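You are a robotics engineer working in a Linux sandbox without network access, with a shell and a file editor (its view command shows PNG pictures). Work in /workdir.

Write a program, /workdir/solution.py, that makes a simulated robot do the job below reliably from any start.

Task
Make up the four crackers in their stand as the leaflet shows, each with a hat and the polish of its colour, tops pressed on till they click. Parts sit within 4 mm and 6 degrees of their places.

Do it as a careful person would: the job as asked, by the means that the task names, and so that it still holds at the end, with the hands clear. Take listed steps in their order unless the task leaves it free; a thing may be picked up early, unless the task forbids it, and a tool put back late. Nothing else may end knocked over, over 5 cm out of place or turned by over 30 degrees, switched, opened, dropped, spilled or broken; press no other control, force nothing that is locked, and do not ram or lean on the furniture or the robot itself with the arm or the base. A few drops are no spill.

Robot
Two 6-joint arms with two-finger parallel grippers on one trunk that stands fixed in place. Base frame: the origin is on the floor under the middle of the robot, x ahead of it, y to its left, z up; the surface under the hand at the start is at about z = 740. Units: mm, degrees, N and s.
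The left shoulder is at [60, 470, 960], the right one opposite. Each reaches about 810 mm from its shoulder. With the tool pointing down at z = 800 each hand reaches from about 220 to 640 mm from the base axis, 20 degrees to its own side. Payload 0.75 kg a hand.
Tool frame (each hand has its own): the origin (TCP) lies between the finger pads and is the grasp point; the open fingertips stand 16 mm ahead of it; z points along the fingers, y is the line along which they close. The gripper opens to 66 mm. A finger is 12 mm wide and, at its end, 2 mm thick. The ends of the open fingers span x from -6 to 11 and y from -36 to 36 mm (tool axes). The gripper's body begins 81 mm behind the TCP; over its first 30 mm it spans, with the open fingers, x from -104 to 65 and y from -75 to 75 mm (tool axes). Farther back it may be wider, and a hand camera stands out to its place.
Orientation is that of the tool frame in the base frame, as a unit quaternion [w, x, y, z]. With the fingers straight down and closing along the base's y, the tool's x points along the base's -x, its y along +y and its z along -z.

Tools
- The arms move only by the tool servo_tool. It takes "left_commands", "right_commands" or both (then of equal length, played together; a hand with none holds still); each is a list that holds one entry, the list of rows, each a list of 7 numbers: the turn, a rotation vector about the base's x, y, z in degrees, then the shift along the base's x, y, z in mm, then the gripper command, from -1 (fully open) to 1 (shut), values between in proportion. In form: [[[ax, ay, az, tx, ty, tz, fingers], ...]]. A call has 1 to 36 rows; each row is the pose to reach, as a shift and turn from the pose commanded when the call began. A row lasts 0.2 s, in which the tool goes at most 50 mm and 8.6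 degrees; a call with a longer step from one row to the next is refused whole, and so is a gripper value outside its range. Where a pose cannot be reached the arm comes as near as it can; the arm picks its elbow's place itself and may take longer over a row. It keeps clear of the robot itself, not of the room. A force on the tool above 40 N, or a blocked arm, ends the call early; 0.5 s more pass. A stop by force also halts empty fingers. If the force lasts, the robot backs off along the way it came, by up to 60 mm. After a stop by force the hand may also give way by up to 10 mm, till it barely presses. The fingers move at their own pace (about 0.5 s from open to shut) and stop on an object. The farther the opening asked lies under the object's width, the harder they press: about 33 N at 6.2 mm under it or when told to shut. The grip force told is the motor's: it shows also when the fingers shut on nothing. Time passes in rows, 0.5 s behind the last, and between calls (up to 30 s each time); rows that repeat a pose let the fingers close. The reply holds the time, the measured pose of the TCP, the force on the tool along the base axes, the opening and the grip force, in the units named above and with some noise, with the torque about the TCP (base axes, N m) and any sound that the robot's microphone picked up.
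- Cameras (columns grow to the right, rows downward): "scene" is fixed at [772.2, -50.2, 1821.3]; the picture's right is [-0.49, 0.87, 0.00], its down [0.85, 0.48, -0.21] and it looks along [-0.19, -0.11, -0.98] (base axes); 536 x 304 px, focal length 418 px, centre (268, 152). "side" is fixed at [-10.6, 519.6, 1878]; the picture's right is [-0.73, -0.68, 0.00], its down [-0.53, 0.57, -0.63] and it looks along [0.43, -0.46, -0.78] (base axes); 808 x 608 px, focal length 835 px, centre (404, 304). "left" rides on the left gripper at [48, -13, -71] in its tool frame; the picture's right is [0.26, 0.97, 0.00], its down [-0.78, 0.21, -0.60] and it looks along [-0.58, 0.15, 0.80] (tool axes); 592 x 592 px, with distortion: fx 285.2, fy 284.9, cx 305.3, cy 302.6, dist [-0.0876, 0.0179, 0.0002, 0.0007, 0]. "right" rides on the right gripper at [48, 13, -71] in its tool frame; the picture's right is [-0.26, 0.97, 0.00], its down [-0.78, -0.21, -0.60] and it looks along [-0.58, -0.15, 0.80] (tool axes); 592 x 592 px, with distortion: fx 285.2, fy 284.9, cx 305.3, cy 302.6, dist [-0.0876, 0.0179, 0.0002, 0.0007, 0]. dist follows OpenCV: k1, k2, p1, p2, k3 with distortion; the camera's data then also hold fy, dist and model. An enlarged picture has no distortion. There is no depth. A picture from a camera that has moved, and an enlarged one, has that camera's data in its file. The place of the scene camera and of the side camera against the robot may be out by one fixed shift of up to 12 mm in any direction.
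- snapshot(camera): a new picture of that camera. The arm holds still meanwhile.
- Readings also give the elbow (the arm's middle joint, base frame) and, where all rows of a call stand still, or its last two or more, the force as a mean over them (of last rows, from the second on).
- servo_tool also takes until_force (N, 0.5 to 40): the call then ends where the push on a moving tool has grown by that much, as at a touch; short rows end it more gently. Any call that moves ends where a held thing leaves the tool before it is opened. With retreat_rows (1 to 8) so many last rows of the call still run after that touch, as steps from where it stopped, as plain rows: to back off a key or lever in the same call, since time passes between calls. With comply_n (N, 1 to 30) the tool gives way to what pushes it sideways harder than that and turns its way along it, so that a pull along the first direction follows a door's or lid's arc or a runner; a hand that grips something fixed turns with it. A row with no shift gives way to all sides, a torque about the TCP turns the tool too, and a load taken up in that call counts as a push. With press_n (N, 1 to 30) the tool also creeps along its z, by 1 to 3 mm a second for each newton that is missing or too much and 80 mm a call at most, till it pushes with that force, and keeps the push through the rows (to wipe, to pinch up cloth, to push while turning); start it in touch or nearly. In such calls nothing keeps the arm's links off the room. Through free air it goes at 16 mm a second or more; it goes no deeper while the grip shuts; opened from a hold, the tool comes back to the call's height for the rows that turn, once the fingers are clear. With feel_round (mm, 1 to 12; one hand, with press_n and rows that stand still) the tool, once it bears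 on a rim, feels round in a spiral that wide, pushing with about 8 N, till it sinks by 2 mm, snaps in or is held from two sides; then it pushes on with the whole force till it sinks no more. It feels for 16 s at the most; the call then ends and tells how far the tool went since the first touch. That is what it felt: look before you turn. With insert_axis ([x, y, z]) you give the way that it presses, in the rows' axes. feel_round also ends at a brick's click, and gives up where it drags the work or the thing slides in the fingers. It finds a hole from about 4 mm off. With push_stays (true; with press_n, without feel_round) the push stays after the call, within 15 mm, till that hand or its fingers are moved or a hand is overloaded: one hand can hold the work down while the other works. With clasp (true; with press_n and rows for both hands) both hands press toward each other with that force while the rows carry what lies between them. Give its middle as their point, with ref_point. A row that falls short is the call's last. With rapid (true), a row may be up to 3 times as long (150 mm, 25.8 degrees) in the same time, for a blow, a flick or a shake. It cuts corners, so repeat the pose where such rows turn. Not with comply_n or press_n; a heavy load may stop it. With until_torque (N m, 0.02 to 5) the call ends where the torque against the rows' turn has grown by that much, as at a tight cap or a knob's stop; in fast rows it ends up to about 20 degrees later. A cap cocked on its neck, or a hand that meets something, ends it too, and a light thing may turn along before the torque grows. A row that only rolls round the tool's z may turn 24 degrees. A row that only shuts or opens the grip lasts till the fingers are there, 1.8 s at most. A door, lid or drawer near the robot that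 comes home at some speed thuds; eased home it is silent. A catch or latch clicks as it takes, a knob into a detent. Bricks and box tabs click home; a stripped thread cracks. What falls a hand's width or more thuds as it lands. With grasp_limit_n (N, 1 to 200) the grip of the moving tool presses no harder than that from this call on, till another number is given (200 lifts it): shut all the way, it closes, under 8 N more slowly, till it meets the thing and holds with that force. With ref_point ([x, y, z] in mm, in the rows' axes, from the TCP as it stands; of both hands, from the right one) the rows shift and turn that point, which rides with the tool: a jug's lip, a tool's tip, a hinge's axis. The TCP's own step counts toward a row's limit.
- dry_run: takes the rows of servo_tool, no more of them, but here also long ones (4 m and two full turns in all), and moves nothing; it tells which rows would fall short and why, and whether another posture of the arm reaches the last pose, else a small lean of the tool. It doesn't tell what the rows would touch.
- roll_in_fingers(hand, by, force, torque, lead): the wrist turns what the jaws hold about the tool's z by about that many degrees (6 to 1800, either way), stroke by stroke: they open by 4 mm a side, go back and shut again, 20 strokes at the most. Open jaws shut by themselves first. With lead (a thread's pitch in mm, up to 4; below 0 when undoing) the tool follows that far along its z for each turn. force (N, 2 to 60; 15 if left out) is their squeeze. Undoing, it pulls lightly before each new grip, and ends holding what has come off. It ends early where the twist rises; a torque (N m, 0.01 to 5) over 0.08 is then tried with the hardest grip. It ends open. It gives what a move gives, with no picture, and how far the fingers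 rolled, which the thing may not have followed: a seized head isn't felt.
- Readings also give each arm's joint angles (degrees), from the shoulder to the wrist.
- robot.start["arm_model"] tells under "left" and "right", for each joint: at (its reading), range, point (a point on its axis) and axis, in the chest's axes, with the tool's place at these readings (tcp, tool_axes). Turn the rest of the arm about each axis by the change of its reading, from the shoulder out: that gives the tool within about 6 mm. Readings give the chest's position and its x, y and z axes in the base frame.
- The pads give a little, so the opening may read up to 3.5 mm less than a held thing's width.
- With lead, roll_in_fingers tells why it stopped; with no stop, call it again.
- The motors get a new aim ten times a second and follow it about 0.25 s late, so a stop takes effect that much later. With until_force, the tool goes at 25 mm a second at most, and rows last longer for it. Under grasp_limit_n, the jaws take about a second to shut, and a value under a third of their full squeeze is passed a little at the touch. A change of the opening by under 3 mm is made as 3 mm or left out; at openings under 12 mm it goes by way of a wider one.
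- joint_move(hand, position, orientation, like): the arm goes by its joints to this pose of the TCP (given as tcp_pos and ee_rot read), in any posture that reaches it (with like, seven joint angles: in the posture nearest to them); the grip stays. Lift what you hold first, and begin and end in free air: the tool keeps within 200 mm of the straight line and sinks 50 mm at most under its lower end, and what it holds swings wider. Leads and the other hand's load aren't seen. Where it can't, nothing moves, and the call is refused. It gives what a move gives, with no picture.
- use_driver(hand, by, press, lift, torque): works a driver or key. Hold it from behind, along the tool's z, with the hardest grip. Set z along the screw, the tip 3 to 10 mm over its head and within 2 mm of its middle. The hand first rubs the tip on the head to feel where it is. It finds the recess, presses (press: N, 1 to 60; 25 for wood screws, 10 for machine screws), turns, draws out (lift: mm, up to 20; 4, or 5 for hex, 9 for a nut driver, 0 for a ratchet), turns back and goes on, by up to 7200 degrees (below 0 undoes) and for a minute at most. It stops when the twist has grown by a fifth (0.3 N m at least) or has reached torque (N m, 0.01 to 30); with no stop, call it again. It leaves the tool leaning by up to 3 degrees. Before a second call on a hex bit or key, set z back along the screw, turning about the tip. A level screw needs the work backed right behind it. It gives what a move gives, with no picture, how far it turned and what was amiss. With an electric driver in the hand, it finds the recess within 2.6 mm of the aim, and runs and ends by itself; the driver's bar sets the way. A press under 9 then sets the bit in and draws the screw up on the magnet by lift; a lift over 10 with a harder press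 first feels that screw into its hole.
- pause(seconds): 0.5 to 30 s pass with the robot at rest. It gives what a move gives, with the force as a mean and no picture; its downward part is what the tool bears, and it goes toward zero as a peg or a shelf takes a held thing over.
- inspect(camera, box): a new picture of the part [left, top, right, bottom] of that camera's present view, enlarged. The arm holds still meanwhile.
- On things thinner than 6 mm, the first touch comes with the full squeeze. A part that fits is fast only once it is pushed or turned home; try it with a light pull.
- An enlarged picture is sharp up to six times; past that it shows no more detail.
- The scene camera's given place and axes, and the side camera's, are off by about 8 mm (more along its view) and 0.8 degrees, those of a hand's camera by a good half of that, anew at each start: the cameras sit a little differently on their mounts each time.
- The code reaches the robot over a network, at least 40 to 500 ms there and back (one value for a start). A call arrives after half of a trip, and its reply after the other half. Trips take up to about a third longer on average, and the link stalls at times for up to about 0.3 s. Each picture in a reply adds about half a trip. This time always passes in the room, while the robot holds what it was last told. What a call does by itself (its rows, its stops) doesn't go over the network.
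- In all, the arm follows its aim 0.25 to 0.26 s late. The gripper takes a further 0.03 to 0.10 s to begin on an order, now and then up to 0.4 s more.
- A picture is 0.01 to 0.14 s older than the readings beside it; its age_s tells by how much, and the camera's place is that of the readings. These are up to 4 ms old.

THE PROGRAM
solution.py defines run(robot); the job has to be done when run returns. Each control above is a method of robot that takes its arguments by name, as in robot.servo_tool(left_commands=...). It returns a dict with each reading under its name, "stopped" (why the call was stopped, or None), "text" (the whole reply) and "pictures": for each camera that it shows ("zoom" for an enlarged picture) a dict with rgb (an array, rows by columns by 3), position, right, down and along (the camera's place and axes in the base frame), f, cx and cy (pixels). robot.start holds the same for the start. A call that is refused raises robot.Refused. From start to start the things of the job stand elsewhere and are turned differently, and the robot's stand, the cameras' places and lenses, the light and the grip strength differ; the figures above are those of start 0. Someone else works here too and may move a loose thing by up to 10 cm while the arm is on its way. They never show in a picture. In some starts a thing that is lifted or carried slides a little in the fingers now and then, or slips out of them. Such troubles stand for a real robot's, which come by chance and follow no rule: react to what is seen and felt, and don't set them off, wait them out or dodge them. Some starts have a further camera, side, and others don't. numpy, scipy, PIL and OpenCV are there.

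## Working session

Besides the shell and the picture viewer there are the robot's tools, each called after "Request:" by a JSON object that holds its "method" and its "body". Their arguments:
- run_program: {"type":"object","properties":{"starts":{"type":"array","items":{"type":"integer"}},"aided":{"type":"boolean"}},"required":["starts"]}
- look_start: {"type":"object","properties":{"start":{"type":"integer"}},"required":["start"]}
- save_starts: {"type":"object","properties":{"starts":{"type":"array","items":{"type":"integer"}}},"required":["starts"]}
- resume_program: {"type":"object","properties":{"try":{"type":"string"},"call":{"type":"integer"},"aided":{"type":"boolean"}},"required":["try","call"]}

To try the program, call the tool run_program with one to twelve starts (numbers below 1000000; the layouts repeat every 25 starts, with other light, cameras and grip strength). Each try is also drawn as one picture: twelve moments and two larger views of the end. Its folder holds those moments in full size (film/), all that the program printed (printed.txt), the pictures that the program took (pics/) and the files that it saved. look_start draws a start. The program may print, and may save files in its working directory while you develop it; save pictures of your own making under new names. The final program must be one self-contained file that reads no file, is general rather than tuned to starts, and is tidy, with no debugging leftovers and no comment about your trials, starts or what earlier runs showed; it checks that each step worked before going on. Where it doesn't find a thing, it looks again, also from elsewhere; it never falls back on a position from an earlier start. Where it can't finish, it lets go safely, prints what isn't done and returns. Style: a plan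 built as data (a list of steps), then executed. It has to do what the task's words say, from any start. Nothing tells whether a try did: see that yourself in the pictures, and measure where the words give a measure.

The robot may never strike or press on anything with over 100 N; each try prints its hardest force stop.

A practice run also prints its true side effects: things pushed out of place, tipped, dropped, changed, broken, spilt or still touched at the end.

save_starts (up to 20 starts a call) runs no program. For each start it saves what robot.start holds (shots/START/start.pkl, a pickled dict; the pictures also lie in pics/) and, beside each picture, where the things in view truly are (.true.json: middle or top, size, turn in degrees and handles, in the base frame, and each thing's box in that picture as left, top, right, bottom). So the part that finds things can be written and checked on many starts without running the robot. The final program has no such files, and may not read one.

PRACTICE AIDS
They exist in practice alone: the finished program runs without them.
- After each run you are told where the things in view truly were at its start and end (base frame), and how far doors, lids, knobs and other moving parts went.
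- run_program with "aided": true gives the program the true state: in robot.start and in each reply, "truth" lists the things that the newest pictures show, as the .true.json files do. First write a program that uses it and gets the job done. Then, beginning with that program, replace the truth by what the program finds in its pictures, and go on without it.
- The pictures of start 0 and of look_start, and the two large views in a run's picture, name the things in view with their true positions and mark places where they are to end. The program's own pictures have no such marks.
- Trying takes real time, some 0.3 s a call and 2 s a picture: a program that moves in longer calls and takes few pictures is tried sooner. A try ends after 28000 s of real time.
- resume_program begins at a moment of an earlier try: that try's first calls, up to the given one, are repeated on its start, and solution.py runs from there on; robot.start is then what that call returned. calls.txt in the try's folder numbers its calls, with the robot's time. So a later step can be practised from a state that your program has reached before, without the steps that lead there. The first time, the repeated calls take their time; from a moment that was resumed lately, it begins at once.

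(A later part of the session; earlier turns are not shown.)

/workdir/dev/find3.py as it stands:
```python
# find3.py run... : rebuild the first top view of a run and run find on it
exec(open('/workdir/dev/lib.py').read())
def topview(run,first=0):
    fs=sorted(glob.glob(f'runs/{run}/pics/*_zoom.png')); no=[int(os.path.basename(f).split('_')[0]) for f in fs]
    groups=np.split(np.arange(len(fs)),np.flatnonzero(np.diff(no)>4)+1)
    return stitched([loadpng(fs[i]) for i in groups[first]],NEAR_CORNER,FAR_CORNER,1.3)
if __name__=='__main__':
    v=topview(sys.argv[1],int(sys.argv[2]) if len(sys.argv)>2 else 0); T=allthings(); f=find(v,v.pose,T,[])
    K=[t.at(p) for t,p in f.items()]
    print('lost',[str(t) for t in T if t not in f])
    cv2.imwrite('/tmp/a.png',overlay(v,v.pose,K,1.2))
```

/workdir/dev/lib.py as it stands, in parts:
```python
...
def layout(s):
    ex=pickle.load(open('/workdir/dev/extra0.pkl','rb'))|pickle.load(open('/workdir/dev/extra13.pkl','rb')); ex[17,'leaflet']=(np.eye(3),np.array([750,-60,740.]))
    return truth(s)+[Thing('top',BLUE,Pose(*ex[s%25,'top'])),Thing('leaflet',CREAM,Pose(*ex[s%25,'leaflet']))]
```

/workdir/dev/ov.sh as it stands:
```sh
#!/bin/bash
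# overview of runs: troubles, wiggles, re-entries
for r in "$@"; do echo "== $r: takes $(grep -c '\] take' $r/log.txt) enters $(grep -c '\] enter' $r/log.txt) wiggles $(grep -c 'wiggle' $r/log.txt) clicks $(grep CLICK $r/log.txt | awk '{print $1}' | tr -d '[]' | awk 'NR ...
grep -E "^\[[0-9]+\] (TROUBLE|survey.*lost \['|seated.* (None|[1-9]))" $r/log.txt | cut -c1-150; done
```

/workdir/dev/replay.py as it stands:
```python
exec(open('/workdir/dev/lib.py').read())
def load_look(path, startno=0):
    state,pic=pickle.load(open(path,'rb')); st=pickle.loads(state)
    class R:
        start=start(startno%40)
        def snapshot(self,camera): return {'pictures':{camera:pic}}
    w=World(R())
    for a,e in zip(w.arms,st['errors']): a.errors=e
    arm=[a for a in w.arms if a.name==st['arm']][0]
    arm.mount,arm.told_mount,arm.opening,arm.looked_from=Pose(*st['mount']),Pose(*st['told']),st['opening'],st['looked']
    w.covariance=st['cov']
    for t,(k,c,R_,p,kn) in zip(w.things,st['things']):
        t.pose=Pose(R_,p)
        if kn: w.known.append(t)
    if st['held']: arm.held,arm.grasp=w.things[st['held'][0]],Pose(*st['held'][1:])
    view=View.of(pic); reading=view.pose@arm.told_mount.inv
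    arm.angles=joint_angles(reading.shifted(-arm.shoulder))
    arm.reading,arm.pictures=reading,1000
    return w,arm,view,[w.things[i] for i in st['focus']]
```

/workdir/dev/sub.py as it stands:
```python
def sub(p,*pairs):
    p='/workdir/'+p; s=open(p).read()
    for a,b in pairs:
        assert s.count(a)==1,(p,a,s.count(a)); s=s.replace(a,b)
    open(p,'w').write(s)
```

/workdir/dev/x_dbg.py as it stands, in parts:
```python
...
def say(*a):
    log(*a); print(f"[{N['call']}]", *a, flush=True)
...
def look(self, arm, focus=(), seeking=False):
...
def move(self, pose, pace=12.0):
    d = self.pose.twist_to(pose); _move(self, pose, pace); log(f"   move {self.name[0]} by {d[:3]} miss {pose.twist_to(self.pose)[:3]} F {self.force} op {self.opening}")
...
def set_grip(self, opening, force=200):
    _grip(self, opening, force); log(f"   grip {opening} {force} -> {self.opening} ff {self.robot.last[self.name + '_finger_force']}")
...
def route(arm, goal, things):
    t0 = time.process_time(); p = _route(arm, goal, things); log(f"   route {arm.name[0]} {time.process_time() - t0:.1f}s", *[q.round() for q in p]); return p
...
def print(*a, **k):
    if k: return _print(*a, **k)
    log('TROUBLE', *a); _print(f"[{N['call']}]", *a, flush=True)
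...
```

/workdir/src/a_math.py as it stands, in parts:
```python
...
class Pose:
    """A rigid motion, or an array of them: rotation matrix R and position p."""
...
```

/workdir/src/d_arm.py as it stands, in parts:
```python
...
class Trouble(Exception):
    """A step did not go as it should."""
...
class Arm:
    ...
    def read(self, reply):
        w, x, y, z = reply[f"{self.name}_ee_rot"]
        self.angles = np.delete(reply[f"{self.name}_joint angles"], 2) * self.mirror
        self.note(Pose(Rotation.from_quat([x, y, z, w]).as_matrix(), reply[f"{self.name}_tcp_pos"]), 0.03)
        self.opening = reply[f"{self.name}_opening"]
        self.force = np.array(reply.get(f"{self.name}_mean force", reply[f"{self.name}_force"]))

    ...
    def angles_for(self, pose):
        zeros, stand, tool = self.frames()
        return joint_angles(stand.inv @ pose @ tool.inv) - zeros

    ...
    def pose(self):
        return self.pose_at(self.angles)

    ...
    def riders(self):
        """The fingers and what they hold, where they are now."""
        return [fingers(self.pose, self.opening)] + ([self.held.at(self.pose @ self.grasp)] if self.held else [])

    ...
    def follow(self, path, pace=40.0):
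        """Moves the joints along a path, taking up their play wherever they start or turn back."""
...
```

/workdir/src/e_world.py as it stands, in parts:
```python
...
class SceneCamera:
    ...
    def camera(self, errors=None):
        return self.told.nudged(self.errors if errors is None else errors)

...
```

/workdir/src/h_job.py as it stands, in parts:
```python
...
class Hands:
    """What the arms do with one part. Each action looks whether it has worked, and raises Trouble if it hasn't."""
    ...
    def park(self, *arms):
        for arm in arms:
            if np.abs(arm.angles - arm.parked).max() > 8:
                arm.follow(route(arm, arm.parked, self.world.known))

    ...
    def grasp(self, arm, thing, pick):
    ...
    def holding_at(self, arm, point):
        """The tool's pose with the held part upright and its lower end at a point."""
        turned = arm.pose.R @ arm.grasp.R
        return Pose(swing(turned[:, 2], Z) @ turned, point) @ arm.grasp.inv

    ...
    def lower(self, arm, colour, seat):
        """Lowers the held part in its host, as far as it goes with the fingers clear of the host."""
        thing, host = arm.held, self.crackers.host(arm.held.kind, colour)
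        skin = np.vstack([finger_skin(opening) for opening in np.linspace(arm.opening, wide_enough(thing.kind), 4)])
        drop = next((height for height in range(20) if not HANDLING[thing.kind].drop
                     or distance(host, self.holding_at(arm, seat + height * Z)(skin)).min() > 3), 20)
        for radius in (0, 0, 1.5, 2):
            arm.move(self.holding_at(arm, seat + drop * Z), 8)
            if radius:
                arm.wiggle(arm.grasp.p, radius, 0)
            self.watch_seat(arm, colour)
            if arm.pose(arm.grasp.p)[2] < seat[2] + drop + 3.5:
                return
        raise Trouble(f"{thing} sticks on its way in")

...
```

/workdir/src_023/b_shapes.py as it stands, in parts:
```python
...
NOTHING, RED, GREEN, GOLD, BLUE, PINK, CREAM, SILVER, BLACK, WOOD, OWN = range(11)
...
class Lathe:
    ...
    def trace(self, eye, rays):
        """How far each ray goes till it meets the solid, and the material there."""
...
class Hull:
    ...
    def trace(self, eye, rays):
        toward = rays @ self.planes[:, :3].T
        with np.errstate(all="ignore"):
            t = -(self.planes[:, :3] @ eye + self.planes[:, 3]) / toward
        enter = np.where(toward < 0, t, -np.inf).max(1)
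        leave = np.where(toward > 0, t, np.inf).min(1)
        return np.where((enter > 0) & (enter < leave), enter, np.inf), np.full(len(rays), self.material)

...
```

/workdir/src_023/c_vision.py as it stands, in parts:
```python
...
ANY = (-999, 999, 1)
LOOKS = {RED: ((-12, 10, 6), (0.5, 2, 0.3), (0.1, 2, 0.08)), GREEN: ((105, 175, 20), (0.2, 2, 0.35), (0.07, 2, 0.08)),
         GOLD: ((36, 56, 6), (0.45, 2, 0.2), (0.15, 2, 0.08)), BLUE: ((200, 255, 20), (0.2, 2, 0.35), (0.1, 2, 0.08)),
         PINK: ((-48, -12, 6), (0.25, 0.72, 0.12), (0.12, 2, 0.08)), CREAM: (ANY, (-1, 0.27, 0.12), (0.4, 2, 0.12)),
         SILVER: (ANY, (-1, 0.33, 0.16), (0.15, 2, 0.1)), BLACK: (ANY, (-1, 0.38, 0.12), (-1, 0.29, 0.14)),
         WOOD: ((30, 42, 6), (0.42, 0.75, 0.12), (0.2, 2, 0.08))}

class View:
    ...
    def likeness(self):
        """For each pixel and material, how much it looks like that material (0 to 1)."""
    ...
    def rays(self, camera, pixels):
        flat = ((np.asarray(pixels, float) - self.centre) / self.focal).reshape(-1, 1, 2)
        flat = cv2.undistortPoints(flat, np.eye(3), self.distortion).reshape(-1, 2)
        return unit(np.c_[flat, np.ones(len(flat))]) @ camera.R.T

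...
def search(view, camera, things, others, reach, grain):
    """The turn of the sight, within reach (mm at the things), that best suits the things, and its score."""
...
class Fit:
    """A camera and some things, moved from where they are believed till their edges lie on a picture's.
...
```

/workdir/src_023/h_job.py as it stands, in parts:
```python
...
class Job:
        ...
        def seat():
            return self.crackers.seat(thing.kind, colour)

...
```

```bash
cd /workdir; dev/ov.sh runs/026*; awk -F'[][]' '($2>=233 && $2<=247)' runs/026_start108/log.txt | grep -v step | cut -c1-200;  awk -F'[][]' '($2>=143 && $2<=158)' runs/026_start113/log.txt | grep -v step | cut -c1-200
```

```text
== runs/026_start105: takes 21 enters 17 wiggles 3 clicks 4 [578] END t=1330
[11] survey 15s lost ['the hat', 'the hat', 'the hat', 'green polish']
[200] TROUBLE fit the hat of the gold cracker: the hat is not where it was
[215] survey 1s lost ['the hat']
[495] TROUBLE fit the top of the green cracker: green top is not where it was
== runs/026_start108: takes 20 enters 19 wiggles 7 clicks 4 [567] END t=1228
[14] survey 17s lost ['green base', 'green polish']
[244] TROUBLE fit the hat of the gold cracker: the hat sticks on its way in
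[464] TROUBLE fit the top of the gold cracker: the left arm was stopped: stopped in row 34 (left hand): the held thing left the tool; the commanded po
[482] survey 3s lost ['gold polish']
== runs/026_start113: takes 18 enters 18 wiggles 7 clicks 4 [514] END t=1219
[155] TROUBLE fit the hat of the blue cracker: the hat sticks on its way in
== runs/026_start119: takes 19 enters 16 wiggles 2 clicks 4 [483] END t=1211
== runs/026_start123: takes 21 enters 16 wiggles 4 clicks 4 [540] END t=1249
== runs/026_start142: takes 20 enters 17 wiggles 6 clicks 4 [541] END t=1243
[184] TROUBLE fit the hat of the red cracker: the hat is not where it was
[234]    look r 0.4s jump [ 0.1  0.4 -0.2] h:61 | grasp d [ 0.   0.  -0.1 -0.  -0.   0. ] end [ 565.6 -235.4  844.7]
[234]    off hat along 0.3 across 0.1 over mouth -4.8 tilt 0.7
[235]    move r by [  0.3  -0.6 -21.2] miss [ 1.  -1.6 -1.9] F [3.4 0.7 5.9] op 33.2
[236]    look r 0.4s jump [-0.1  0.5 -0.9] h:47 | grasp d [ -4.3  -0.2 -10.5   0.   -9.3   0. ] end [ 562.8 -235.6  831.2]
[236]    off hat along 1.6 across 0.9 over mouth -18.3 tilt 9.3
[237]    move r by [-2.4  1.2 -8.1] miss [1.  0.3 5.7] F [5.8 2.8 1.5] op 32.2
[238]    look r 0.4s jump [ 0.4  0.4 -0.1] h:55 | grasp d [-0.7  0.1 -1.  -0.1 -4.7 -0. ] end [ 567.1 -234.6  830. ]
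[238]    off hat along -0.1 across -0.9 over mouth -19.6 tilt 4.0
[239]    move r by [-3.3 -0.2 -6.9] miss [1.3 0.1 6.2] F [4.6 1.8 1.4] op 32.0
[240]    wiggle moved [-0.2 -0.6  0.2] F [ 2.5  1.4 -0.3]
[241]    look r 0.4s jump [0.4 0.3 0.1] h:56 | grasp d [-0.2  0.  -0.2  0.  -0.3 -0. ] end [ 567.7 -235.4  830.3]
[241]    off hat along -0.7 across -1.0 over mouth -19.1 tilt 0.6
[242]    move r by [-1.3  0.  -6.8] miss [ 2.  -0.7  4.6] F [-2.1 -2.6  6.2] op 32.0
[243]    wiggle moved [ 0.1 -0.1 -0.6] F [-3.  -2.9  6.7]
[244]    look r 0.4s jump [0.2 0.3 0.3] h:53 | grasp d [ 0.  -0.   0.1 -0.  -0.1 -0. ] end [ 568.8 -235.9  827.8]
[244]    off hat along -1.2 across -1.4 over mouth -21.6 tilt 0.7
[244] TROUBLE fit the hat of the gold cracker: the hat sticks on its way in
[244] recover  t=554
[145]    look l 0.3s jump [ 0.2 -0.6 -0.1] h:62 | grasp d [ 0.1 -0.1 -0.1  0.1  0.1 -0. ] end [493.   38.2 842. ]
[145]    off hat along -0.4 across -1.6 over mouth -7.8 tilt 1.6
[146]    move l by [  0.7  -0.  -17.2] miss [ 0.7 -3.   5.9] F [ 4.8 -3.7  4.9] op 32.9
[147]    look l 0.5s jump [ 0.2 -0.7  0.4] h:60 blb:20 | grasp d [-3.5 -0.2 -1.3  0.2 -4.4 -0.1] end [495.6  31.1 834.1]
[147]    off hat along 8.4 across 0.1 over mouth -15.4 tilt 5.3
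[148]    move l by [-0.9  2.6 -9.2] miss [ 0.8 -0.7  7.2] F [-5.5  4.5  4.1] op 32.1
[149]    look l 0.4s jump [ 0.1 -0.3  0.2] h:60 | grasp d [-3.9 -0.4  0.2  0.5 -5.9 -0.2] end [495.7  32.8 833.7]
[149]    off hat along 4.4 across -0.0 over mouth -15.7 tilt 6.5
[150]    move l by [-0.9  0.2 -8.9] miss [ 0.9 -1.6  8.1] F [-7.   5.6  5. ] op 31.6
[151]    wiggle moved [ 0.  -1.8 -1.3] F [ 0.5 -0.8  4.5]
[152]    look l 0.5s jump [ 0.5 -0.7  0.3] h:53 blb:21 | grasp d [-3.2  0.3 -1.4 -0.4 -4.9  0.1] end [496.9  30.8 834.3]
[152]    off hat along 9.4 across 1.0 over mouth -15.1 tilt 5.7
[153]    move l by [-1.4  3.  -9.6] miss [ 0.5 -2.   8.4] F [-4.5  5.8  4.4] op 31.3
[154]    wiggle moved [-0.4  0.2 -8.1] F [-1.7  2.9  1.7]
[155]    look l 0.5s jump [ 0.2 -0.4  0.3] h:57 blb:23 | grasp d [-3.2  0.4 -6.5 -0.5 -4.8  0.1] end [495.8  33.6 832.5]
[155]    off hat along 6.5 across 0.3 over mouth -16.9 tilt 5.2
[155] TROUBLE fit the hat of the blue cracker: the hat sticks on its way in
[155] recover  t=387
[158]    move l by [ 0.5  3.7 55.5] miss [ 0.2  0.2 -1.1] F [ 6.  -5.4  0.1] op 31.3
```

```bash
cd /workdir && awk -F'[][]' '($2>=455 && $2<=466)' runs/026_start108/log.txt | cut -c1-200; OMP_NUM_THREADS=1 python dev/find4.py 026_start105 026_start108 026_start113 > /tmp/f1.txt 2>&1 & OMP_NUM_THREADS=1 python dev/find4.py 026_start119 026_start123 026_start142 > /tmp/f2.txt 2>&1; wait; cat /tmp/f1.txt /tmp/f2.txt; python dev/find3.py 026_start105; cp /tmp/a.png /tmp/a1.png; python dev/find3.py 026_start108; python - <<'E'
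import cv2,numpy as np
a,b=cv2.imread('/tmp/a1.png'),cv2.imread('/tmp/a.png')
cv2.imwrite('/tmp/a.png',np.vstack([a[180:760,150:1250],b[250:780,150:1250]]))
E
```

```text
[456]    look l 0.1s jump [ 0.   0.6 -0.7] got:63 | got moved [-0.6  0.7 -0.6] at [570.6 257.6 763.7] ax [ 21.1 -53.3]
[457]    move l by [ 11.5   6.7 -21.6] miss [0.6 0.5 0.2] F [-5.9  5.6  1. ] op 62.0
[458]    look l 0.1s jump [-0.   0.1 -0.4] got:57 | got moved [ 0.2  0.2 -0.8] at [570.4 257.6 763.7] ax [ 21.2 -53.2]
[459]    move l by [ 12.4   8.2 -23.2] miss [ 0.3  0.9 -0.5] F [-5.6  3.8  1.8] op 62.0
[460]    look l 0.1s jump [ 0.2  0.3 -0.1] got:55 | got moved [ 0.  -0.2 -0.6] at [570.2 257.6 763.6] ax [ 21.5 -53.1]
[461]    grip 0 14 -> 44.2 ff 11.7
[462]    move l by [ 0.  0. 35.] miss [ 1.5 -1.4  2.7] F [ 5.7 -4.5 -1.4] op 44.2
[463]    look l 0.1s jump [-0.3  0.4 -0.2] got:72 | grasp d [-0.8  2.6  3.1 -0.1 -0.2  0.1] end [575.6 257.7 799.3]
[463] set_down [320.  45. 740.] [ 0. -0.  1.] t=1017
[463]    route l 0.4s [-39.  41.  39.  32.  68.  15.] [-33.  30.  78. -77.  95. 129.] [-33.  52.  78. -77.  95. 129.]
[464]    !! servo_tool stopped in row 34 (left hand): the held thing left the tool; the commanded pose is now the measured one {'heard': 'thud', 'stopped in row 34 (left hand)': 'the held thing left t
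[464] TROUBLE fit the top of the gold cracker: the left arm was stopped: stopped in row 34 (left hand): the held thing left the tool; the commanded pose is now the measured one
[464] recover  t=1026
[466]    step [0. 0. 0. 0. 0. 0.] by [0. 0. 0.] miss [-0.1  0.2  0. ] dq miss [ 0.01  0.01  0.   -0.01  0.05 -0.02] F [-2.4  0.9  0. ]
026_start105 15s lost ['the hat', 'the hat', 'the hat', 'green polish'] wrong [] | lea 10.5 bad 0.0/0.0 | sta 12.8 bad 0.0/0.0 | bas 4.4 bad 0.0/5.6 | hat 3.4 bad 0.0/0.0 | pol 1.0 bad 1.0/0.0 | top 8.4 bad 4.0/3.3
026_start108 16s lost ['green base', 'green polish'] wrong [] | lea 15.2 bad 0.0/0.0 | sta 19.1 bad 0.0/0.0 | bas 4.5 bad 0.0/5.8 | hat 3.2 bad 0.0/0.0 | pol 1.6 bad 0.0/0.5 | top 9.2 bad 5.0/0.0
026_start113 14s lost [] wrong [] | lea 10.5 bad 0.0/0.0 | sta 10.8 bad 0.0/0.0 | bas 5.7 bad 0.0/6.0 | hat 3.2 bad 0.0/0.0 | pol 1.6 bad 0.6/0.0 | top 8.6 bad 4.6/2.9
026_start119 18s lost [] wrong [] | lea 10.3 bad 3.5/0.0 | sta 20.4 bad 0.0/0.0 | bas 6.7 bad 0.0/5.3 | hat 3.0 bad 0.0/0.0 | pol 3.2 bad 0.0/0.0 | top 10.7 bad 4.6/4.2
026_start123 14s lost [] wrong [] | lea 12.0 bad 0.0/0.0 | sta 19.9 bad 0.0/0.0 | bas 8.2 bad 0.0/5.5 | hat 3.8 bad 1.1/0.0 | pol 3.3 bad 0.0/0.0 | top 10.5 bad 4.0/3.3
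026_start142 16s lost [] wrong [] | lea 10.0 bad 0.0/0.0 | sta 20.8 bad 0.0/0.0 | bas 6.9 bad 1.6/5.3 | hat 3.4 bad 0.0/0.0 | pol 2.8 bad 1.8/0.0 | top 9.2 bad 5.0/4.8
lost ['the hat', 'the hat', 'the hat', 'green polish']
lost ['green base', 'green polish']
```

View /tmp/a.png

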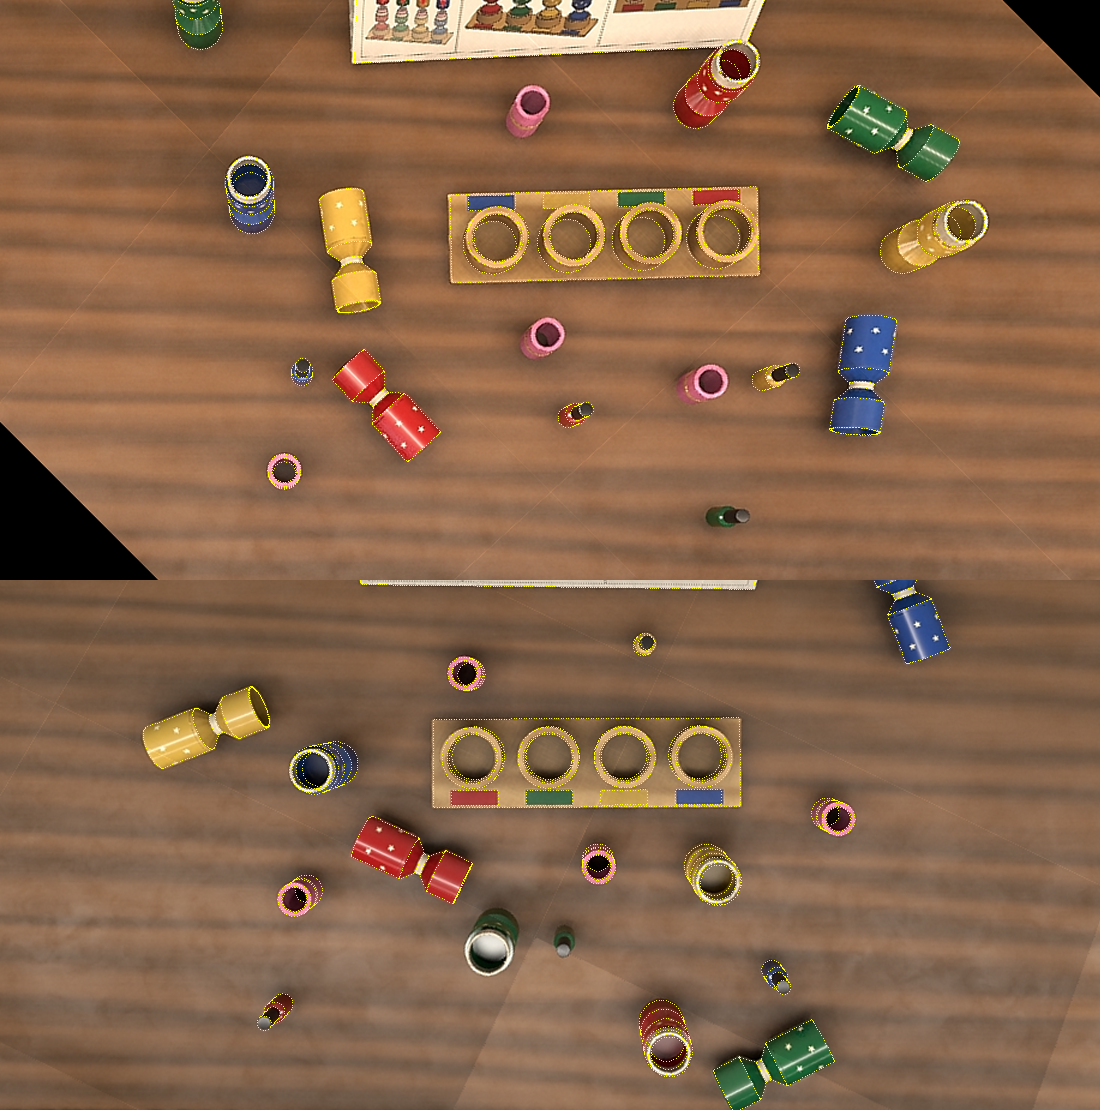

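```bash
cd /workdir && cat > dev/hsv2.py <<'E'
__name__='x'
exec(open('/workdir/dev/find3.py').read())
exec(open('/workdir/dev/replay.py').read().split('\n',1)[1])
fit_mount=lambda v,m,o:(m,1)
def stats(v,cam,things,others=()):
    px=np.stack(np.meshgrid(np.arange(0,v.size[0],2),np.arange(0,v.size[1],2)),-1); sh=px.shape[:2]
    far,seen=trace([*things,*others],cam.p,v.rays(cam,px.reshape(-1,2))); seen=seen.reshape(sh).astype(np.uint8)
    hsv=cv2.cvtColor(v.image[::2,::2]/255,cv2.COLOR_RGB2HSV); hsv[...,0]=np.where(hsv[...,0]>280,hsv[...,0]-360,hsv[...,0])
    return {m:np.c_[hsv[e],v.likeness[m][::2,::2][e]] for m in (PINK,RED,GOLD,GREEN,BLUE,WOOD,CREAM) for e in [cv2.erode((seen==m).astype(np.uint8),np.ones((2,2)))>0]}
def show(tag,d,ms):
    s=tag
    for m,n in ms:
        a=d[m]
        if len(a)>10: p=np.percentile(a,[20,50,80],axis=0); s+=f" | {n} h{p[0,0]:.0f}..{p[2,0]:.0f} s{p[0,1]*100:.0f}..{p[2,1]*100:.0f} v{p[1,2]*100:.0f} L{a[:,3].mean()*100:.0f}"
    print(s,flush=True)
MS=[(PINK,'P'),(RED,'R'),(GOLD,'Y'),(WOOD,'W'),(GREEN,'G')]
for run in sys.argv[1:]:
    no=int(run.split('start')[1]); L=layout(no); v=topview(run); vis=[t for t in L if t.kind!='leaflet']
    R,_=search(v,v.pose,vis,[],50,4); c=Fit(v,v.pose,vis,np.diag(np.r_[8,8,8,.8,.8,.8,np.tile([.3,.3,.1,.05,.05,.4],len(vis))]**2),grain=4,start=Pose(R.T@v.pose.R,v.pose.p)).camera
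    show(f'{no:3d} S',stats(v,c,vis),MS); acc={}
    for f in sorted(glob.glob(f'runs/{run}/L*.pkl'))[2:8]:
        w,arm,view,focus=load_look(f,no); w.look(arm)
        for m,a in stats(view,arm.camera(),[t for t in w.known],arm.riders()).items(): acc.setdefault(arm.name,{}).setdefault(m,[]).append(a)
    for n,d in acc.items(): show(f'    {n[0]}',{m:np.vstack(a) for m,a in d.items()},MS)
E
OMP_NUM_THREADS=1 python dev/hsv2.py 026_start105 026_start108 026_start113 026_start119 026_start123 026_start142 > /tmp/f1.txt 2>&1 & OMP_NUM_THREADS=1 python dev/hsv2.py 025_start101 025_start107 025_start109 025_start117 024_start0 024_start3 > /tmp/f2.txt 2>&1; wait; cat /tmp/f1.txt /tmp/f2.txt
```

```text
105 S | P h-13..-8 s37..55 v67 L31 | R h1..5 s66..87 v73 L90 | Y h36..39 s66..73 v84 L70 | W h29..31 s53..61 v63 L50 | G h102..131 s40..59 v38 L78
    l | P h-18..-10 s38..62 v53 L65 | R h1..6 s66..85 v66 L91 | Y h39..42 s61..69 v80 L94 | W h31..33 s50..61 v60 L80 | G h103..130 s29..54 v38 L75
    r | P h-18..-12 s38..52 v64 L75 | R h1..5 s67..82 v71 L89 | Y h38..41 s58..70 v71 L87 | W h31..34 s50..58 v58 L87 | G h111..134 s36..58 v37 L80
108 S | P h-18..-13 s40..59 v58 L74 | R h1..7 s59..80 v62 L77 | Y h38..41 s55..68 v76 L82 | W h30..33 s42..49 v53 L60 | G h89..137 s32..60 v38 L71
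    l | P h-16..-9 s37..52 v65 L59 | R h1..7 s66..92 v65 L84 | Y h40..43 s58..69 v86 L91 | W h31..34 s50..64 v57 L85 | G h112..132 s41..46 v45 L89
    r | P h-18..-14 s40..51 v67 L86 | R h1..7 s62..81 v63 L79 | Y h37..40 s59..71 v68 L84 | W h31..33 s49..58 v62 L78 | G h101..136 s34..58 v39 L72
113 S | P h-15..-11 s44..54 v59 L68 | R h1..5 s70..86 v64 L89 | Y h37..39 s61..71 v76 L75 | W h29..31 s51..59 v56 L48 | G h100..136 s44..62 v34 L78
    l | P h-15..-9 s38..52 v64 L56 | R h1..5 s60..86 v76 L85 | Y h40..43 s57..69 v90 L90 | W h31..34 s50..63 v56 L81 | G h98..122 s35..53 v31 L65
    r | P h-17..-13 s42..50 v57 L85 | R h1..6 s68..87 v55 L90 | Y h38..42 s54..72 v52 L83 | W h33..35 s48..58 v54 L92 | G h120..136 s33..61 v38 L85
119 S | P h-18..-12 s37..52 v63 L79 | R h1..5 s66..85 v67 L89 | Y h40..44 s58..69 v82 L93 | W h32..34 s48..56 v59 L87 | G h111..136 s24..60 v42 L81
    l | P h-20..-13 s37..50 v64 L85 | R h1..5 s59..80 v77 L85 | Y h42..47 s53..65 v87 L92 | W h33..36 s47..58 v60 L90
    r | P h-20..-15 s38..50 v69 L89 | R h1..5 s59..83 v63 L85 | Y h39..42 s54..70 v68 L89 | W h32..35 s49..57 v57 L92 | G h117..138 s37..61 v40 L81
123 S | P h-24..-19 s37..50 v63 L93 | R h-1..3 s61..81 v68 L88 | Y h39..43 s52..66 v78 L86 | W h32..34 s44..52 v57 L76 | G h128..142 s42..62 v40 L90
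    l | P h-23..-19 s39..48 v73 L96 | R h-1..2 s61..81 v80 L86 | Y h39..43 s53..65 v91 L87 | W h31..33 s46..57 v62 L68 | G h111..137 s37..55 v31 L81
    r | P h-20..-14 s39..55 v57 L82 | R h1..5 s66..86 v51 L90 | Y h38..42 s54..69 v64 L85 | W h32..35 s49..58 v54 L91 | G h124..139 s43..61 v38 L90
142 S | P h-19..-15 s39..51 v58 L88 | R h1..6 s57..81 v68 L82 | Y h40..43 s59..67 v81 L97 | W h32..35 s46..53 v57 L86 | G h121..139 s40..63 v39 L86
    l | P h-23..-16 s37..53 v59 L93 | R h0..3 s65..82 v69 L89 | Y h41..47 s46..65 v83 L78 | W h31..34 s46..59 v53 L79 | G h123..137 s34..57 v36 L87
    r | P h-18..-11 s39..54 v65 L70 | R h2..8 s66..86 v54 L83 | Y h38..43 s56..71 v78 L84 | W h31..33 s50..60 v63 L76 | G h107..133 s36..52 v43 L80
101 S | P h-19..-12 s37..55 v62 L77 | R h1..5 s66..82 v73 L88 | Y h37..42 s53..67 v89 L80 | W h30..33 s47..56 v61 L69 | G h103..135 s30..59 v41 L73
    l | P h-18..-12 s39..63 v52 L73 | R h1..5 s66..83 v72 L92 | Y h39..43 s59..69 v88 L92 | W h31..33 s49..62 v55 L80 | G h98..130 s30..49 v37 L72
    r | P h-19..-13 s39..53 v62 L84 | R h1..6 s64..85 v60 L85 | Y h37..41 s53..70 v66 L79 | W h31..34 s49..58 v56 L84 | G h118..138 s32..62 v44 L82
107 S | P h-30..-23 s37..50 v65 L96 | R h-2..2 s64..80 v70 L91 | Y h38..42 s47..61 v89 L74 | W h29..31 s41..50 v60 L39 | G h135..146 s34..62 v42 L87
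    l | P h-23..-16 s39..51 v65 L93 | R h-1..2 s57..80 v76 L85 | Y h40..44 s49..63 v88 L82 | W h30..33 s45..57 v53 L66 | G h89..138 s35..52 v32 L63
    r | P h-25..-19 s39..50 v64 L95 | R h-1..5 s63..84 v55 L88 | Y h38..42 s54..67 v55 L81 | W h32..35 s44..54 v58 L78 | G h120..143 s39..69 v32 L86
109 S | P h-19..-14 s42..53 v50 L88 | R h1..5 s69..83 v55 L94 | Y h39..42 s60..68 v68 L91 | W h31..35 s47..55 v48 L85 | G h118..138 s38..59 v33 L83
    l | P h-19..-10 s39..50 v66 L76 | R h1..5 s68..83 v68 L92 | Y h41..43 s61..66 v89 L97 | W h31..34 s48..60 v56 L83 | G h117..136 s36..74 v44 L84
    r | P h-18..-13 s40..53 v58 L82 | R h1..5 s66..86 v56 L92 | Y h38..42 s61..72 v56 L89 | W h32..35 s49..59 v52 L91 | G h111..136 s37..63 v33 L81
117 S | P h-17..-12 s40..52 v51 L75 | R h1..6 s67..85 v57 L90 | Y h40..43 s57..70 v74 L90 | W h32..35 s47..57 v49 L90 | G h118..138 s41..67 v34 L85
    l | P h-20..-15 s40..53 v56 L90 | R h1..5 s60..83 v65 L84 | Y h42..44 s50..66 v83 L83 | W h33..36 s47..60 v43 L81 | G h45..134 s38..59 v32 L63
    r | P h-17..-12 s40..53 v56 L76 | R h2..10 s63..86 v45 L77 | Y h40..45 s56..70 v69 L84 | W h32..36 s48..59 v51 L76 | G h42..126 s39..60 v35 L56
  0 S | P h-26..-16 s36..64 v43 L79 | R h-2..4 s39..82 v56 L68 | Y h41..45 s52..66 v66 L86 | W h32..36 s34..42 v50 L22 | G h124..144 s35..63 v34 L79
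    l | P h-27..-16 s32..50 v70 L86 | R h0..3 s66..79 v87 L93 | Y h40..59 s49..65 v99 L68 | W h31..35 s44..55 v71 L74 | G h117..141 s38..59 v39 L86
    r | P h-22..-16 s38..51 v60 L93 | R h1..5 s65..83 v56 L90 | Y h39..43 s52..68 v78 L85 | W h31..34 s47..57 v58 L77 | G h128..141 s40..61 v44 L90
  3 S | P h-25..-19 s37..50 v53 L93 | R h-0..3 s67..77 v62 L93 | Y h42..46 s48..63 v76 L85 | W h34..37 s42..50 v52 L72 | G h126..143 s44..65 v38 L92
    l | P h-25..-17 s38..49 v65 L95 | R h0..2 s67..77 v73 L97 | Y h40..45 s55..70 v68 L90 | W h32..36 s44..56 v58 L81 | G h96..141 s36..51 v32 L71
    r | P h-20..-13 s42..51 v49 L83 | R h1..6 s63..85 v44 L90 | Y h38..42 s58..71 v58 L87 | W h32..34 s48..58 v50 L87 | G h132..140 s44..61 v40 L93
```

```bash
cd /workdir && PYTHONPATH=dev python - <<'E'
from sub import sub
sub('src/c_vision.py',
("RED: ((-12, 10, 6)","RED: ((-9, 10, 6)"),
("PINK: ((-48, -12, 6), (0.25, 0.72, 0.12)","PINK: ((-48, -5, 6), (0.25, 0.7, 0.12)"),
("WOOD: ((30, 42, 6), (0.42, 0.75, 0.12)","WOOD: ((28, 42, 6), (0.36, 0.75, 0.12)"))
sub('src/h_job.py',
('''            if arm.pose(arm.grasp.p)[2] < seat[2] + drop + 3.5:
                return
''','''            left = arm.pose(arm.grasp.p)[2] - seat[2]
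            if left < drop + 3.5:
                return
            if thing.kind == "hat" and left < 25:  # wedged by the fingers; let go without load, it slides home
                return arm.move(self.holding_at(arm, seat + (left + 2) * Z), 8)
'''))
E
cat > dev/x_drop.py <<'E'

# ---- forced drops, to test the recovery
DROPS = {'base': 2, 'hat': 2, 'polish': 2, 'top': 9}
_travel = Hands.travel
def travel(self, arm, pose):
    if arm.held:
        DROPS[arm.held.kind] -= 1
        if DROPS[arm.held.kind] == 0:
            self.park(*[o for o in self.world.arms if o is not arm])
            path = route(arm, arm.angles_for(pose), self.world.known); pts = [arm.angles, *path]
            k = int(np.argmax([np.abs(b - a).max() for a, b in zip(pts, pts[1:])]))
            arm.follow(path[:k] + [pts[k] + 0.35 * (pts[k + 1] - pts[k])]); say('DROP', arm.held, arm.pose(arm.grasp.p))
            arm.set_grip(60); arm.set_grip(0, 12); raise Trouble('dropped on purpose')
    _travel(self, arm, pose)
Hands.travel = travel
E
OMP_NUM_THREADS=1 python dev/find4.py 026_start105 026_start108 026_start113 024_start0 > /tmp/f1.txt 2>&1 & OMP_NUM_THREADS=1 python dev/find4.py 025_start107 026_start123 011_start10 025_start117 > /tmp/f2.txt 2>&1; wait; cat /tmp/f1.txt /tmp/f2.txt; dev/build.sh dev/x_dbg.py dev/x_drop.py
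```

```text
026_start105 15s lost ['green polish'] wrong [] | lea 10.5 bad 0.0/0.0 | sta 19.0 bad 0.0/0.0 | bas 4.4 bad 0.0/5.6 | hat 3.5 bad 1.2/0.0 | pol 1.0 bad 0.0/0.0 | top 8.4 bad 4.0/3.3
026_start108 17s lost ['green base', 'green polish'] wrong [] | lea 15.2 bad 0.0/0.0 | sta 21.3 bad 0.0/0.0 | bas 4.5 bad 0.0/5.8 | hat 3.6 bad 0.0/0.0 | pol 1.6 bad 0.0/0.0 | top 9.2 bad 5.0/0.0
026_start113 14s lost [] wrong [] | lea 10.5 bad 0.0/0.0 | sta 16.8 bad 0.0/0.0 | bas 5.7 bad 0.0/6.0 | hat 4.6 bad 1.1/0.0 | pol 1.6 bad 0.6/0.0 | top 8.6 bad 4.6/2.9
024_start0 15s lost [] wrong [] | lea 10.4 bad 0.0/0.0 | sta 18.7 bad 0.0/0.0 | bas 3.8 bad 0.0/5.7 | hat 3.4 bad 0.0/0.0 | pol 1.6 bad 0.0/0.0 | top 9.8 bad 4.9/5.4
025_start107 18s lost [] wrong [] | lea 12.3 bad 0.0/0.0 | sta 19.6 bad 0.0/0.0 | bas 5.8 bad 0.0/4.5 | hat 4.2 bad 1.1/0.0 | pol 1.4 bad 0.0/0.0 | top 10.2 bad 4.8/2.8
026_start123 15s lost [] wrong [] | lea 12.0 bad 0.0/0.0 | sta 21.4 bad 0.0/0.0 | bas 8.2 bad 0.0/5.5 | hat 4.1 bad 1.2/0.0 | pol 3.3 bad 0.0/0.0 | top 10.5 bad 4.0/3.3
011_start10 15s lost ['blue base'] wrong [] | lea 14.5 bad 0.0/0.0 | sta 17.5 bad 0.0/0.0 | bas 4.5 bad 0.0/5.4 | hat 4.2 bad 0.0/0.0 | pol 1.2 bad 1.0/0.0 | top 8.6 bad 4.9/4.2
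025_start117 15s lost [] wrong [] | lea 11.8 bad 2.8/0.0 | sta 20.6 bad 0.0/0.0 | bas 7.9 bad 0.0/4.8 | hat 4.1 bad 0.0/0.0 | pol 2.1 bad 3.0/0.0 | top 9.0 bad 4.7/3.7
```

Request:
{"method": "run_program", "body": {"starts": [102,104,106,110]}}

```text
start 102: the program ran to its end; ended at 1195 s after 625 calls; force stops 0; side effects: none; picture: runs/027_start102/film.png
truly, at the start (base frame, mm): cracker stand middle [587.0, -76.0, 757.0], turned -103.0 degrees; red cracker base middle [572.0, -306.0, 791.0], turned -75.0 degrees; rolled paper hat middle [587.0, 334.0, 764.0], turned -70.0 degrees; red nail polish middle [615.0, 263.0, 773.0], turned -39.0 degrees; green cracker base middle [696.0, 263.0, 791.0], turned -14.0 degrees; rolled paper hat middle [388.0, -90.0, 764.0], turned 126.0 degrees; green nail polish middle [292.0, -48.0, 773.0], turned -127.0 degrees; gold cracker base middle [314.0, -142.0, 791.0], turned -78.0 degrees; rolled paper hat middle [358.0, -27.0, 764.0], turned -89.0 degrees; gold nail polish middle [449.0, 47.0, 773.0], turned -37.0 degrees; blue cracker base middle [392.0, 162.0, 791.0], turned 169.0 degrees; rolled paper hat middle [510.0, -426.0, 764.0], turned -56.0 degrees; blue nail polish middle [464.0, -291.0, 773.0], turned 85.0 degrees; red cracker top middle [553.0, 157.0, 764.0], turned 180.0 degrees; green cracker top middle [681.0, -377.0, 764.0], turned -138.0 degrees; gold cracker top middle [472.0, 340.0, 764.0], turned -26.0 degrees
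truly, at the end (base frame, mm): cracker stand middle [587.0, -76.0, 757.0], turned -103.0 degrees; red cracker base middle [622.0, 39.0, 799.0], turned -134.0 degrees; rolled paper hat middle [622.0, 40.0, 838.0], turned -113.0 degrees; red nail polish middle [621.0, 41.0, 847.0], turned -73.0 degrees; green cracker base middle [604.0, -39.0, 799.0], turned -131.0 degrees; rolled paper hat middle [565.0, -195.0, 838.0], turned 155.0 degrees; green nail polish middle [605.0, -39.0, 847.0], turned -105.0 degrees; gold cracker base middle [585.0, -117.0, 799.0], turned -80.0 degrees; rolled paper hat middle [585.0, -117.0, 838.0], turned -89.0 degrees; gold nail polish middle [585.0, -117.0, 847.0], turned -46.0 degrees; blue cracker base middle [566.0, -195.0, 799.0], turned 152.0 degrees; rolled paper hat middle [605.0, -39.0, 838.0], turned -62.0 degrees; blue nail polish middle [565.0, -196.0, 847.0], turned 73.0 degrees; red cracker top middle [622.0, 39.0, 895.0], turned 124.0 degrees; green cracker top middle [604.0, -39.0, 895.0], turned 63.0 degrees; gold cracker top middle [585.0, -117.0, 895.0], turned 150.0 degrees
[64] DROP green base [702.7 147.1 925.2]
[66] fit the base of the green cracker: dropped on purpose
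[120] fit the base of the gold cracker: gold base is not where it was
[225] DROP the hat [461.7 -53.4 883.8]
[227] fit the hat of the green cracker: dropped on purpose
[357] DROP green polish [404.    3.6 883.3]
[359] fit the polish of the green cracker: dropped on purpose
[495] fit the top of the green cracker: green top is not where it was

start 104: the program ran to its end; ended at 4717 s after 2091 calls; force stops 0; side effects: none; picture: runs/027_start104/film.png
truly, at the start (base frame, mm): cracker stand middle [599.0, -62.0, 757.0], turned -122.0 degrees; red cracker base middle [461.0, -466.0, 791.0], turned 90.0 degrees; rolled paper hat middle [278.0, -32.0, 764.0], turned -140.0 degrees; red nail polish middle [318.0, -91.0, 773.0], turned -124.0 degrees; green cracker base middle [512.0, 232.0, 791.0], turned -78.0 degrees; rolled paper hat middle [342.0, -40.0, 764.0], turned 82.0 degrees; green nail polish middle [290.0, -277.0, 773.0], turned 84.0 degrees; gold cracker base middle [553.0, -273.0, 791.0], turned -177.0 degrees; rolled paper hat middle [429.0, -393.0, 764.0], turned -41.0 degrees; gold nail polish middle [375.0, -91.0, 773.0], turned 67.0 degrees; blue cracker base middle [385.0, 216.0, 791.0], turned -167.0 degrees; rolled paper hat middle [564.0, -355.0, 764.0], turned -106.0 degrees; blue nail polish middle [522.0, 164.0, 773.0], turned 124.0 degrees; red cracker top middle [619.0, 300.0, 764.0], turned -120.0 degrees; green cracker top middle [351.0, -167.0, 764.0], turned 157.0 degrees; gold cracker top middle [475.0, 329.0, 764.0], turned -14.0 degrees
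truly, at the end (base frame, mm): cracker stand middle [598.0, -62.0, 757.0], turned -122.0 degrees; red cracker base middle [669.0, 35.0, 799.0], turned 28.0 degrees; rolled paper hat middle [540.0, -167.0, 838.0], turned 93.0 degrees; red nail polish middle [671.0, 35.0, 847.0], turned -11.0 degrees; green cracker base middle [512.0, 232.0, 791.0], turned -77.0 degrees; rolled paper hat middle [670.0, 35.0, 838.0], turned -171.0 degrees; green nail polish middle [290.0, -277.0, 773.0], turned 84.0 degrees; gold cracker base middle [585.0, -100.0, 799.0], turned 126.0 degrees; rolled paper hat middle [558.0, -277.0, 756.0], turned 88.0 degrees; gold nail polish middle [583.0, -99.0, 847.0], turned -31.0 degrees; blue cracker base middle [541.0, -168.0, 799.0], turned 113.0 degrees; rolled paper hat middle [585.0, -99.0, 838.0], turned -150.0 degrees; blue nail polish middle [539.0, -168.0, 847.0], turned 4.0 degrees; red cracker top middle [669.0, 35.0, 895.0], turned 166.0 degrees; green cracker top middle [351.0, -167.0, 764.0], turned 157.0 degrees; gold cracker top middle [585.0, -100.0, 895.0], turned 123.0 degrees
base is to be seen
[775] fit the base of the green cracker: no such base is to be seen
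[804] fit the base of the green cracker: no such base is to be seen
[833] fit the base of the green cracker: no such base is to be seen
[862] fit the base of the green cracker: no such base is to be seen
[891] fit the base of the green cracker: no such base is to be seen
[920] fit the base of the green cracker: no such base is to be seen
[1029] DROP the hat [ 510.1 -308.6  922.7]
[1031] fit the hat of the blue cracker: dropped on purpose
[1086] fit the polish of the gold cracker: no such polish is to be seen
[1115] fit the polish of the gold cracker: no such polish is to be seen
[1144] fit the polish of the gold cracker: no such polish is to be seen
[1173] fit the polish of the gold cracker: no such polish is to be seen
[1202] fit the polish of the gold cracker: no such polish is to be seen
[1231] fit the polish of the gold cracker: no such polish is to be seen
[1260] fit the polish of the gold cracker: no such polish is to be seen
[1289] fit the polish of the gold cracker: no such polish is to be seen
[1347] DROP blue polish [432.2  11.2 890.3]
[1349] fit the polish of the blue cracker: dropped on purpose
[1423] fit the top of the blue cracker: blue top is not where it was
[1492] click the top of the red cracker: red base is not where it was
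[1524] click the top of the red cracker: red base is not where it was
[1556] click the top of the red cracker: red base is not where it was
[1588] click the top of the red cracker: red base is not where it was
[1620] click the top of the red cracker: red base is not where it was
[1659] click the top of the red cracker: red base is not where it was
[1806] click the top of the green cracker: no such base is to be seen
[1836] click the top of the green cracker: no such base is to be seen
[1865] click the top of the green cracker: no such base is to be seen
[1894] click the top of the green cracker: no such base is to be seen
[1923] click the top of the green cracker: no such base is to be seen
[1952] click the top of the green cracker: no such base is to be seen
[1981] click the top of the green cracker: no such base is to be seen
[2010] click the top of the green cracker: no such base is to be seen
[2091] Not done: the green cracker has no base.
[2091] Not done: the green cracker has no hat.
[2091] Not done: the green cracker has no polish.
[2091] Not done: the green cracker has no top.
[2091] Not done: the green top has not clicked.

start 106: the program ran to its end; ended at 1027 s after 597 calls; force stops 0; side effects: none; picture: runs/027_start106/film.png
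truly, at the start (base frame, mm): cracker stand middle [562.0, 50.0, 757.0], turned -90.0 degrees; red cracker base middle [428.0, -88.0, 791.0], turned 173.0 degrees; rolled paper hat middle [354.0, 383.0, 764.0], turned 55.0 degrees; red nail polish middle [676.0, 156.0, 773.0], turned 112.0 degrees; green cracker base middle [437.0, 156.0, 791.0], turned 143.0 degrees; rolled paper hat middle [307.0, 1.0, 764.0], turned -81.0 degrees; green nail polish middle [426.0, 276.0, 773.0], turned -92.0 degrees; gold cracker base middle [740.0, -303.0, 791.0], turned -30.0 degrees; rolled paper hat middle [460.0, -359.0, 764.0], turned -173.0 degrees; gold nail polish middle [442.0, -156.0, 773.0], turned 89.0 degrees; blue cracker base middle [302.0, 85.0, 791.0], turned 178.0 degrees; rolled paper hat middle [415.0, 52.0, 764.0], turned -24.0 degrees; blue nail polish middle [384.0, 310.0, 773.0], turned -116.0 degrees; red cracker top middle [479.0, 366.0, 764.0], turned 178.0 degrees; green cracker top middle [494.0, -255.0, 764.0], turned 146.0 degrees; gold cracker top middle [581.0, 302.0, 764.0], turned -91.0 degrees
truly, at the end (base frame, mm): cracker stand middle [561.0, 50.0, 757.0], turned -89.0 degrees; red cracker base middle [567.0, 170.0, 799.0], turned 139.0 degrees; rolled paper hat middle [569.0, 91.0, 838.0], turned -31.0 degrees; red nail polish middle [565.0, 171.0, 847.0], turned 63.0 degrees; green cracker base middle [568.0, 91.0, 799.0], turned 66.0 degrees; rolled paper hat middle [570.0, -69.0, 838.0], turned -70.0 degrees; green nail polish middle [568.0, 91.0, 847.0], turned 180.0 degrees; gold cracker base middle [569.0, 10.0, 799.0], turned -6.0 degrees; rolled paper hat middle [567.0, 171.0, 838.0], turned 81.0 degrees; gold nail polish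 middle [568.0, 10.0, 847.0], turned 132.0 degrees; blue cracker base middle [570.0, -70.0, 799.0], turned -179.0 degrees; rolled paper hat middle [568.0, 10.0, 838.0], turned -84.0 degrees; blue nail polish middle [570.0, -70.0, 847.0], turned -52.0 degrees; red cracker top middle [567.0, 170.0, 895.0], turned 89.0 degrees; green cracker top middle [568.0, 91.0, 895.0], turned -50.0 degrees; gold cracker top middle [569.0, 10.0, 895.0], turned 168.0 degrees
[61] DROP blue base [407.1  69.  915.1]
[63] fit the base of the blue cracker: dropped on purpose
[206] DROP the hat [ 537.8 -264.2  920.5]
[208] fit the hat of the blue cracker: dropped on purpose
[343] DROP blue polish [464.6 146.7 893.6]
[345] fit the polish of the blue cracker: dropped on purpose
[469] fit the top of the blue cracker: blue top is not where it was

start 110: the program ran to its end; ended at 1192 s after 676 calls; force stops 0; side effects: none; picture: runs/027_start110/film.png
truly, at the start (base frame, mm): cracker stand middle [397.0, -283.0, 757.0], turned 179.0 degrees; red cracker base middle [667.0, -49.0, 791.0], turned 10.0 degrees; rolled paper hat middle [425.0, 42.0, 764.0], turned -117.0 degrees; red nail polish middle [325.0, 70.0, 773.0], turned -1.0 degrees; green cracker base middle [480.0, -83.0, 791.0], turned -23.0 degrees; rolled paper hat middle [644.0, 197.0, 764.0], turned 47.0 degrees; green nail polish middle [608.0, -163.0, 773.0], turned 164.0 degrees; gold cracker base middle [566.0, -404.0, 791.0], turned -128.0 degrees; rolled paper hat middle [578.0, -85.0, 764.0], turned -110.0 degrees; gold nail polish middle [512.0, 9.0, 773.0], turned -24.0 degrees; blue cracker base middle [403.0, -156.0, 791.0], turned 85.0 degrees; rolled paper hat middle [661.0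, -524.0, 764.0], turned -153.0 degrees; blue nail polish middle [337.0, -146.0, 773.0], turned 161.0 degrees; red cracker top middle [485.0, 131.0, 764.0], turned -153.0 degrees; green cracker top middle [282.0, -453.0, 764.0], turned -23.0 degrees; gold cracker top middle [595.0, 276.0, 764.0], turned -22.0 degrees
truly, at the end (base frame, mm): cracker stand middle [395.0, -284.0, 757.0], turned 179.0 degrees; red cracker base middle [515.0, -293.0, 799.0], turned -125.0 degrees; rolled paper hat middle [355.0, -290.0, 838.0], turned -179.0 degrees; green cracker base middle [434.0, -292.0, 799.0], turned -20.0 degrees; rolled paper hat middle [275.0, -291.0, 838.0], turned -139.0 degrees; green nail polish middle [433.0, -294.0, 847.0], turned 44.0 degrees; gold cracker base middle [355.0, -291.0, 799.0], turned 173.0 degrees; rolled paper hat middle [434.0, -294.0, 838.0], turned 154.0 degrees; gold nail polish middle [355.0, -290.0, 847.0], turned -139.0 degrees; blue cracker base middle [275.0, -290.0, 799.0], turned 25.0 degrees; rolled paper hat middle [514.0, -293.0, 838.0], turned 84.0 degrees; blue nail polish middle [274.0, -292.0, 847.0], turned -20.0 degrees; red cracker top middle [515.0, -293.0, 895.0], turned -140.0 degrees; green cracker top middle [434.0, -292.0, 895.0], turned 100.0 degrees; gold cracker top middle [355.0, -291.0, 895.0], turned 92.0 degrees; blue cracker top middle [275.0, -290.0, 895.0], turned 3.0 degrees
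[60] DROP green base [ 493.3 -135.5  898.7]
[62] fit the base of the green cracker: dropped on purpose
[228] DROP the hat [459.7 -58.1 886.4]
[230] fit the hat of the green cracker: dropped on purpose
[346] DROP red polish [436.2 -27.3 886.8]
[348] fit the polish of the red cracker: dropped on purpose
[599] fit the top of the blue cracker: blue top is not where it was
```

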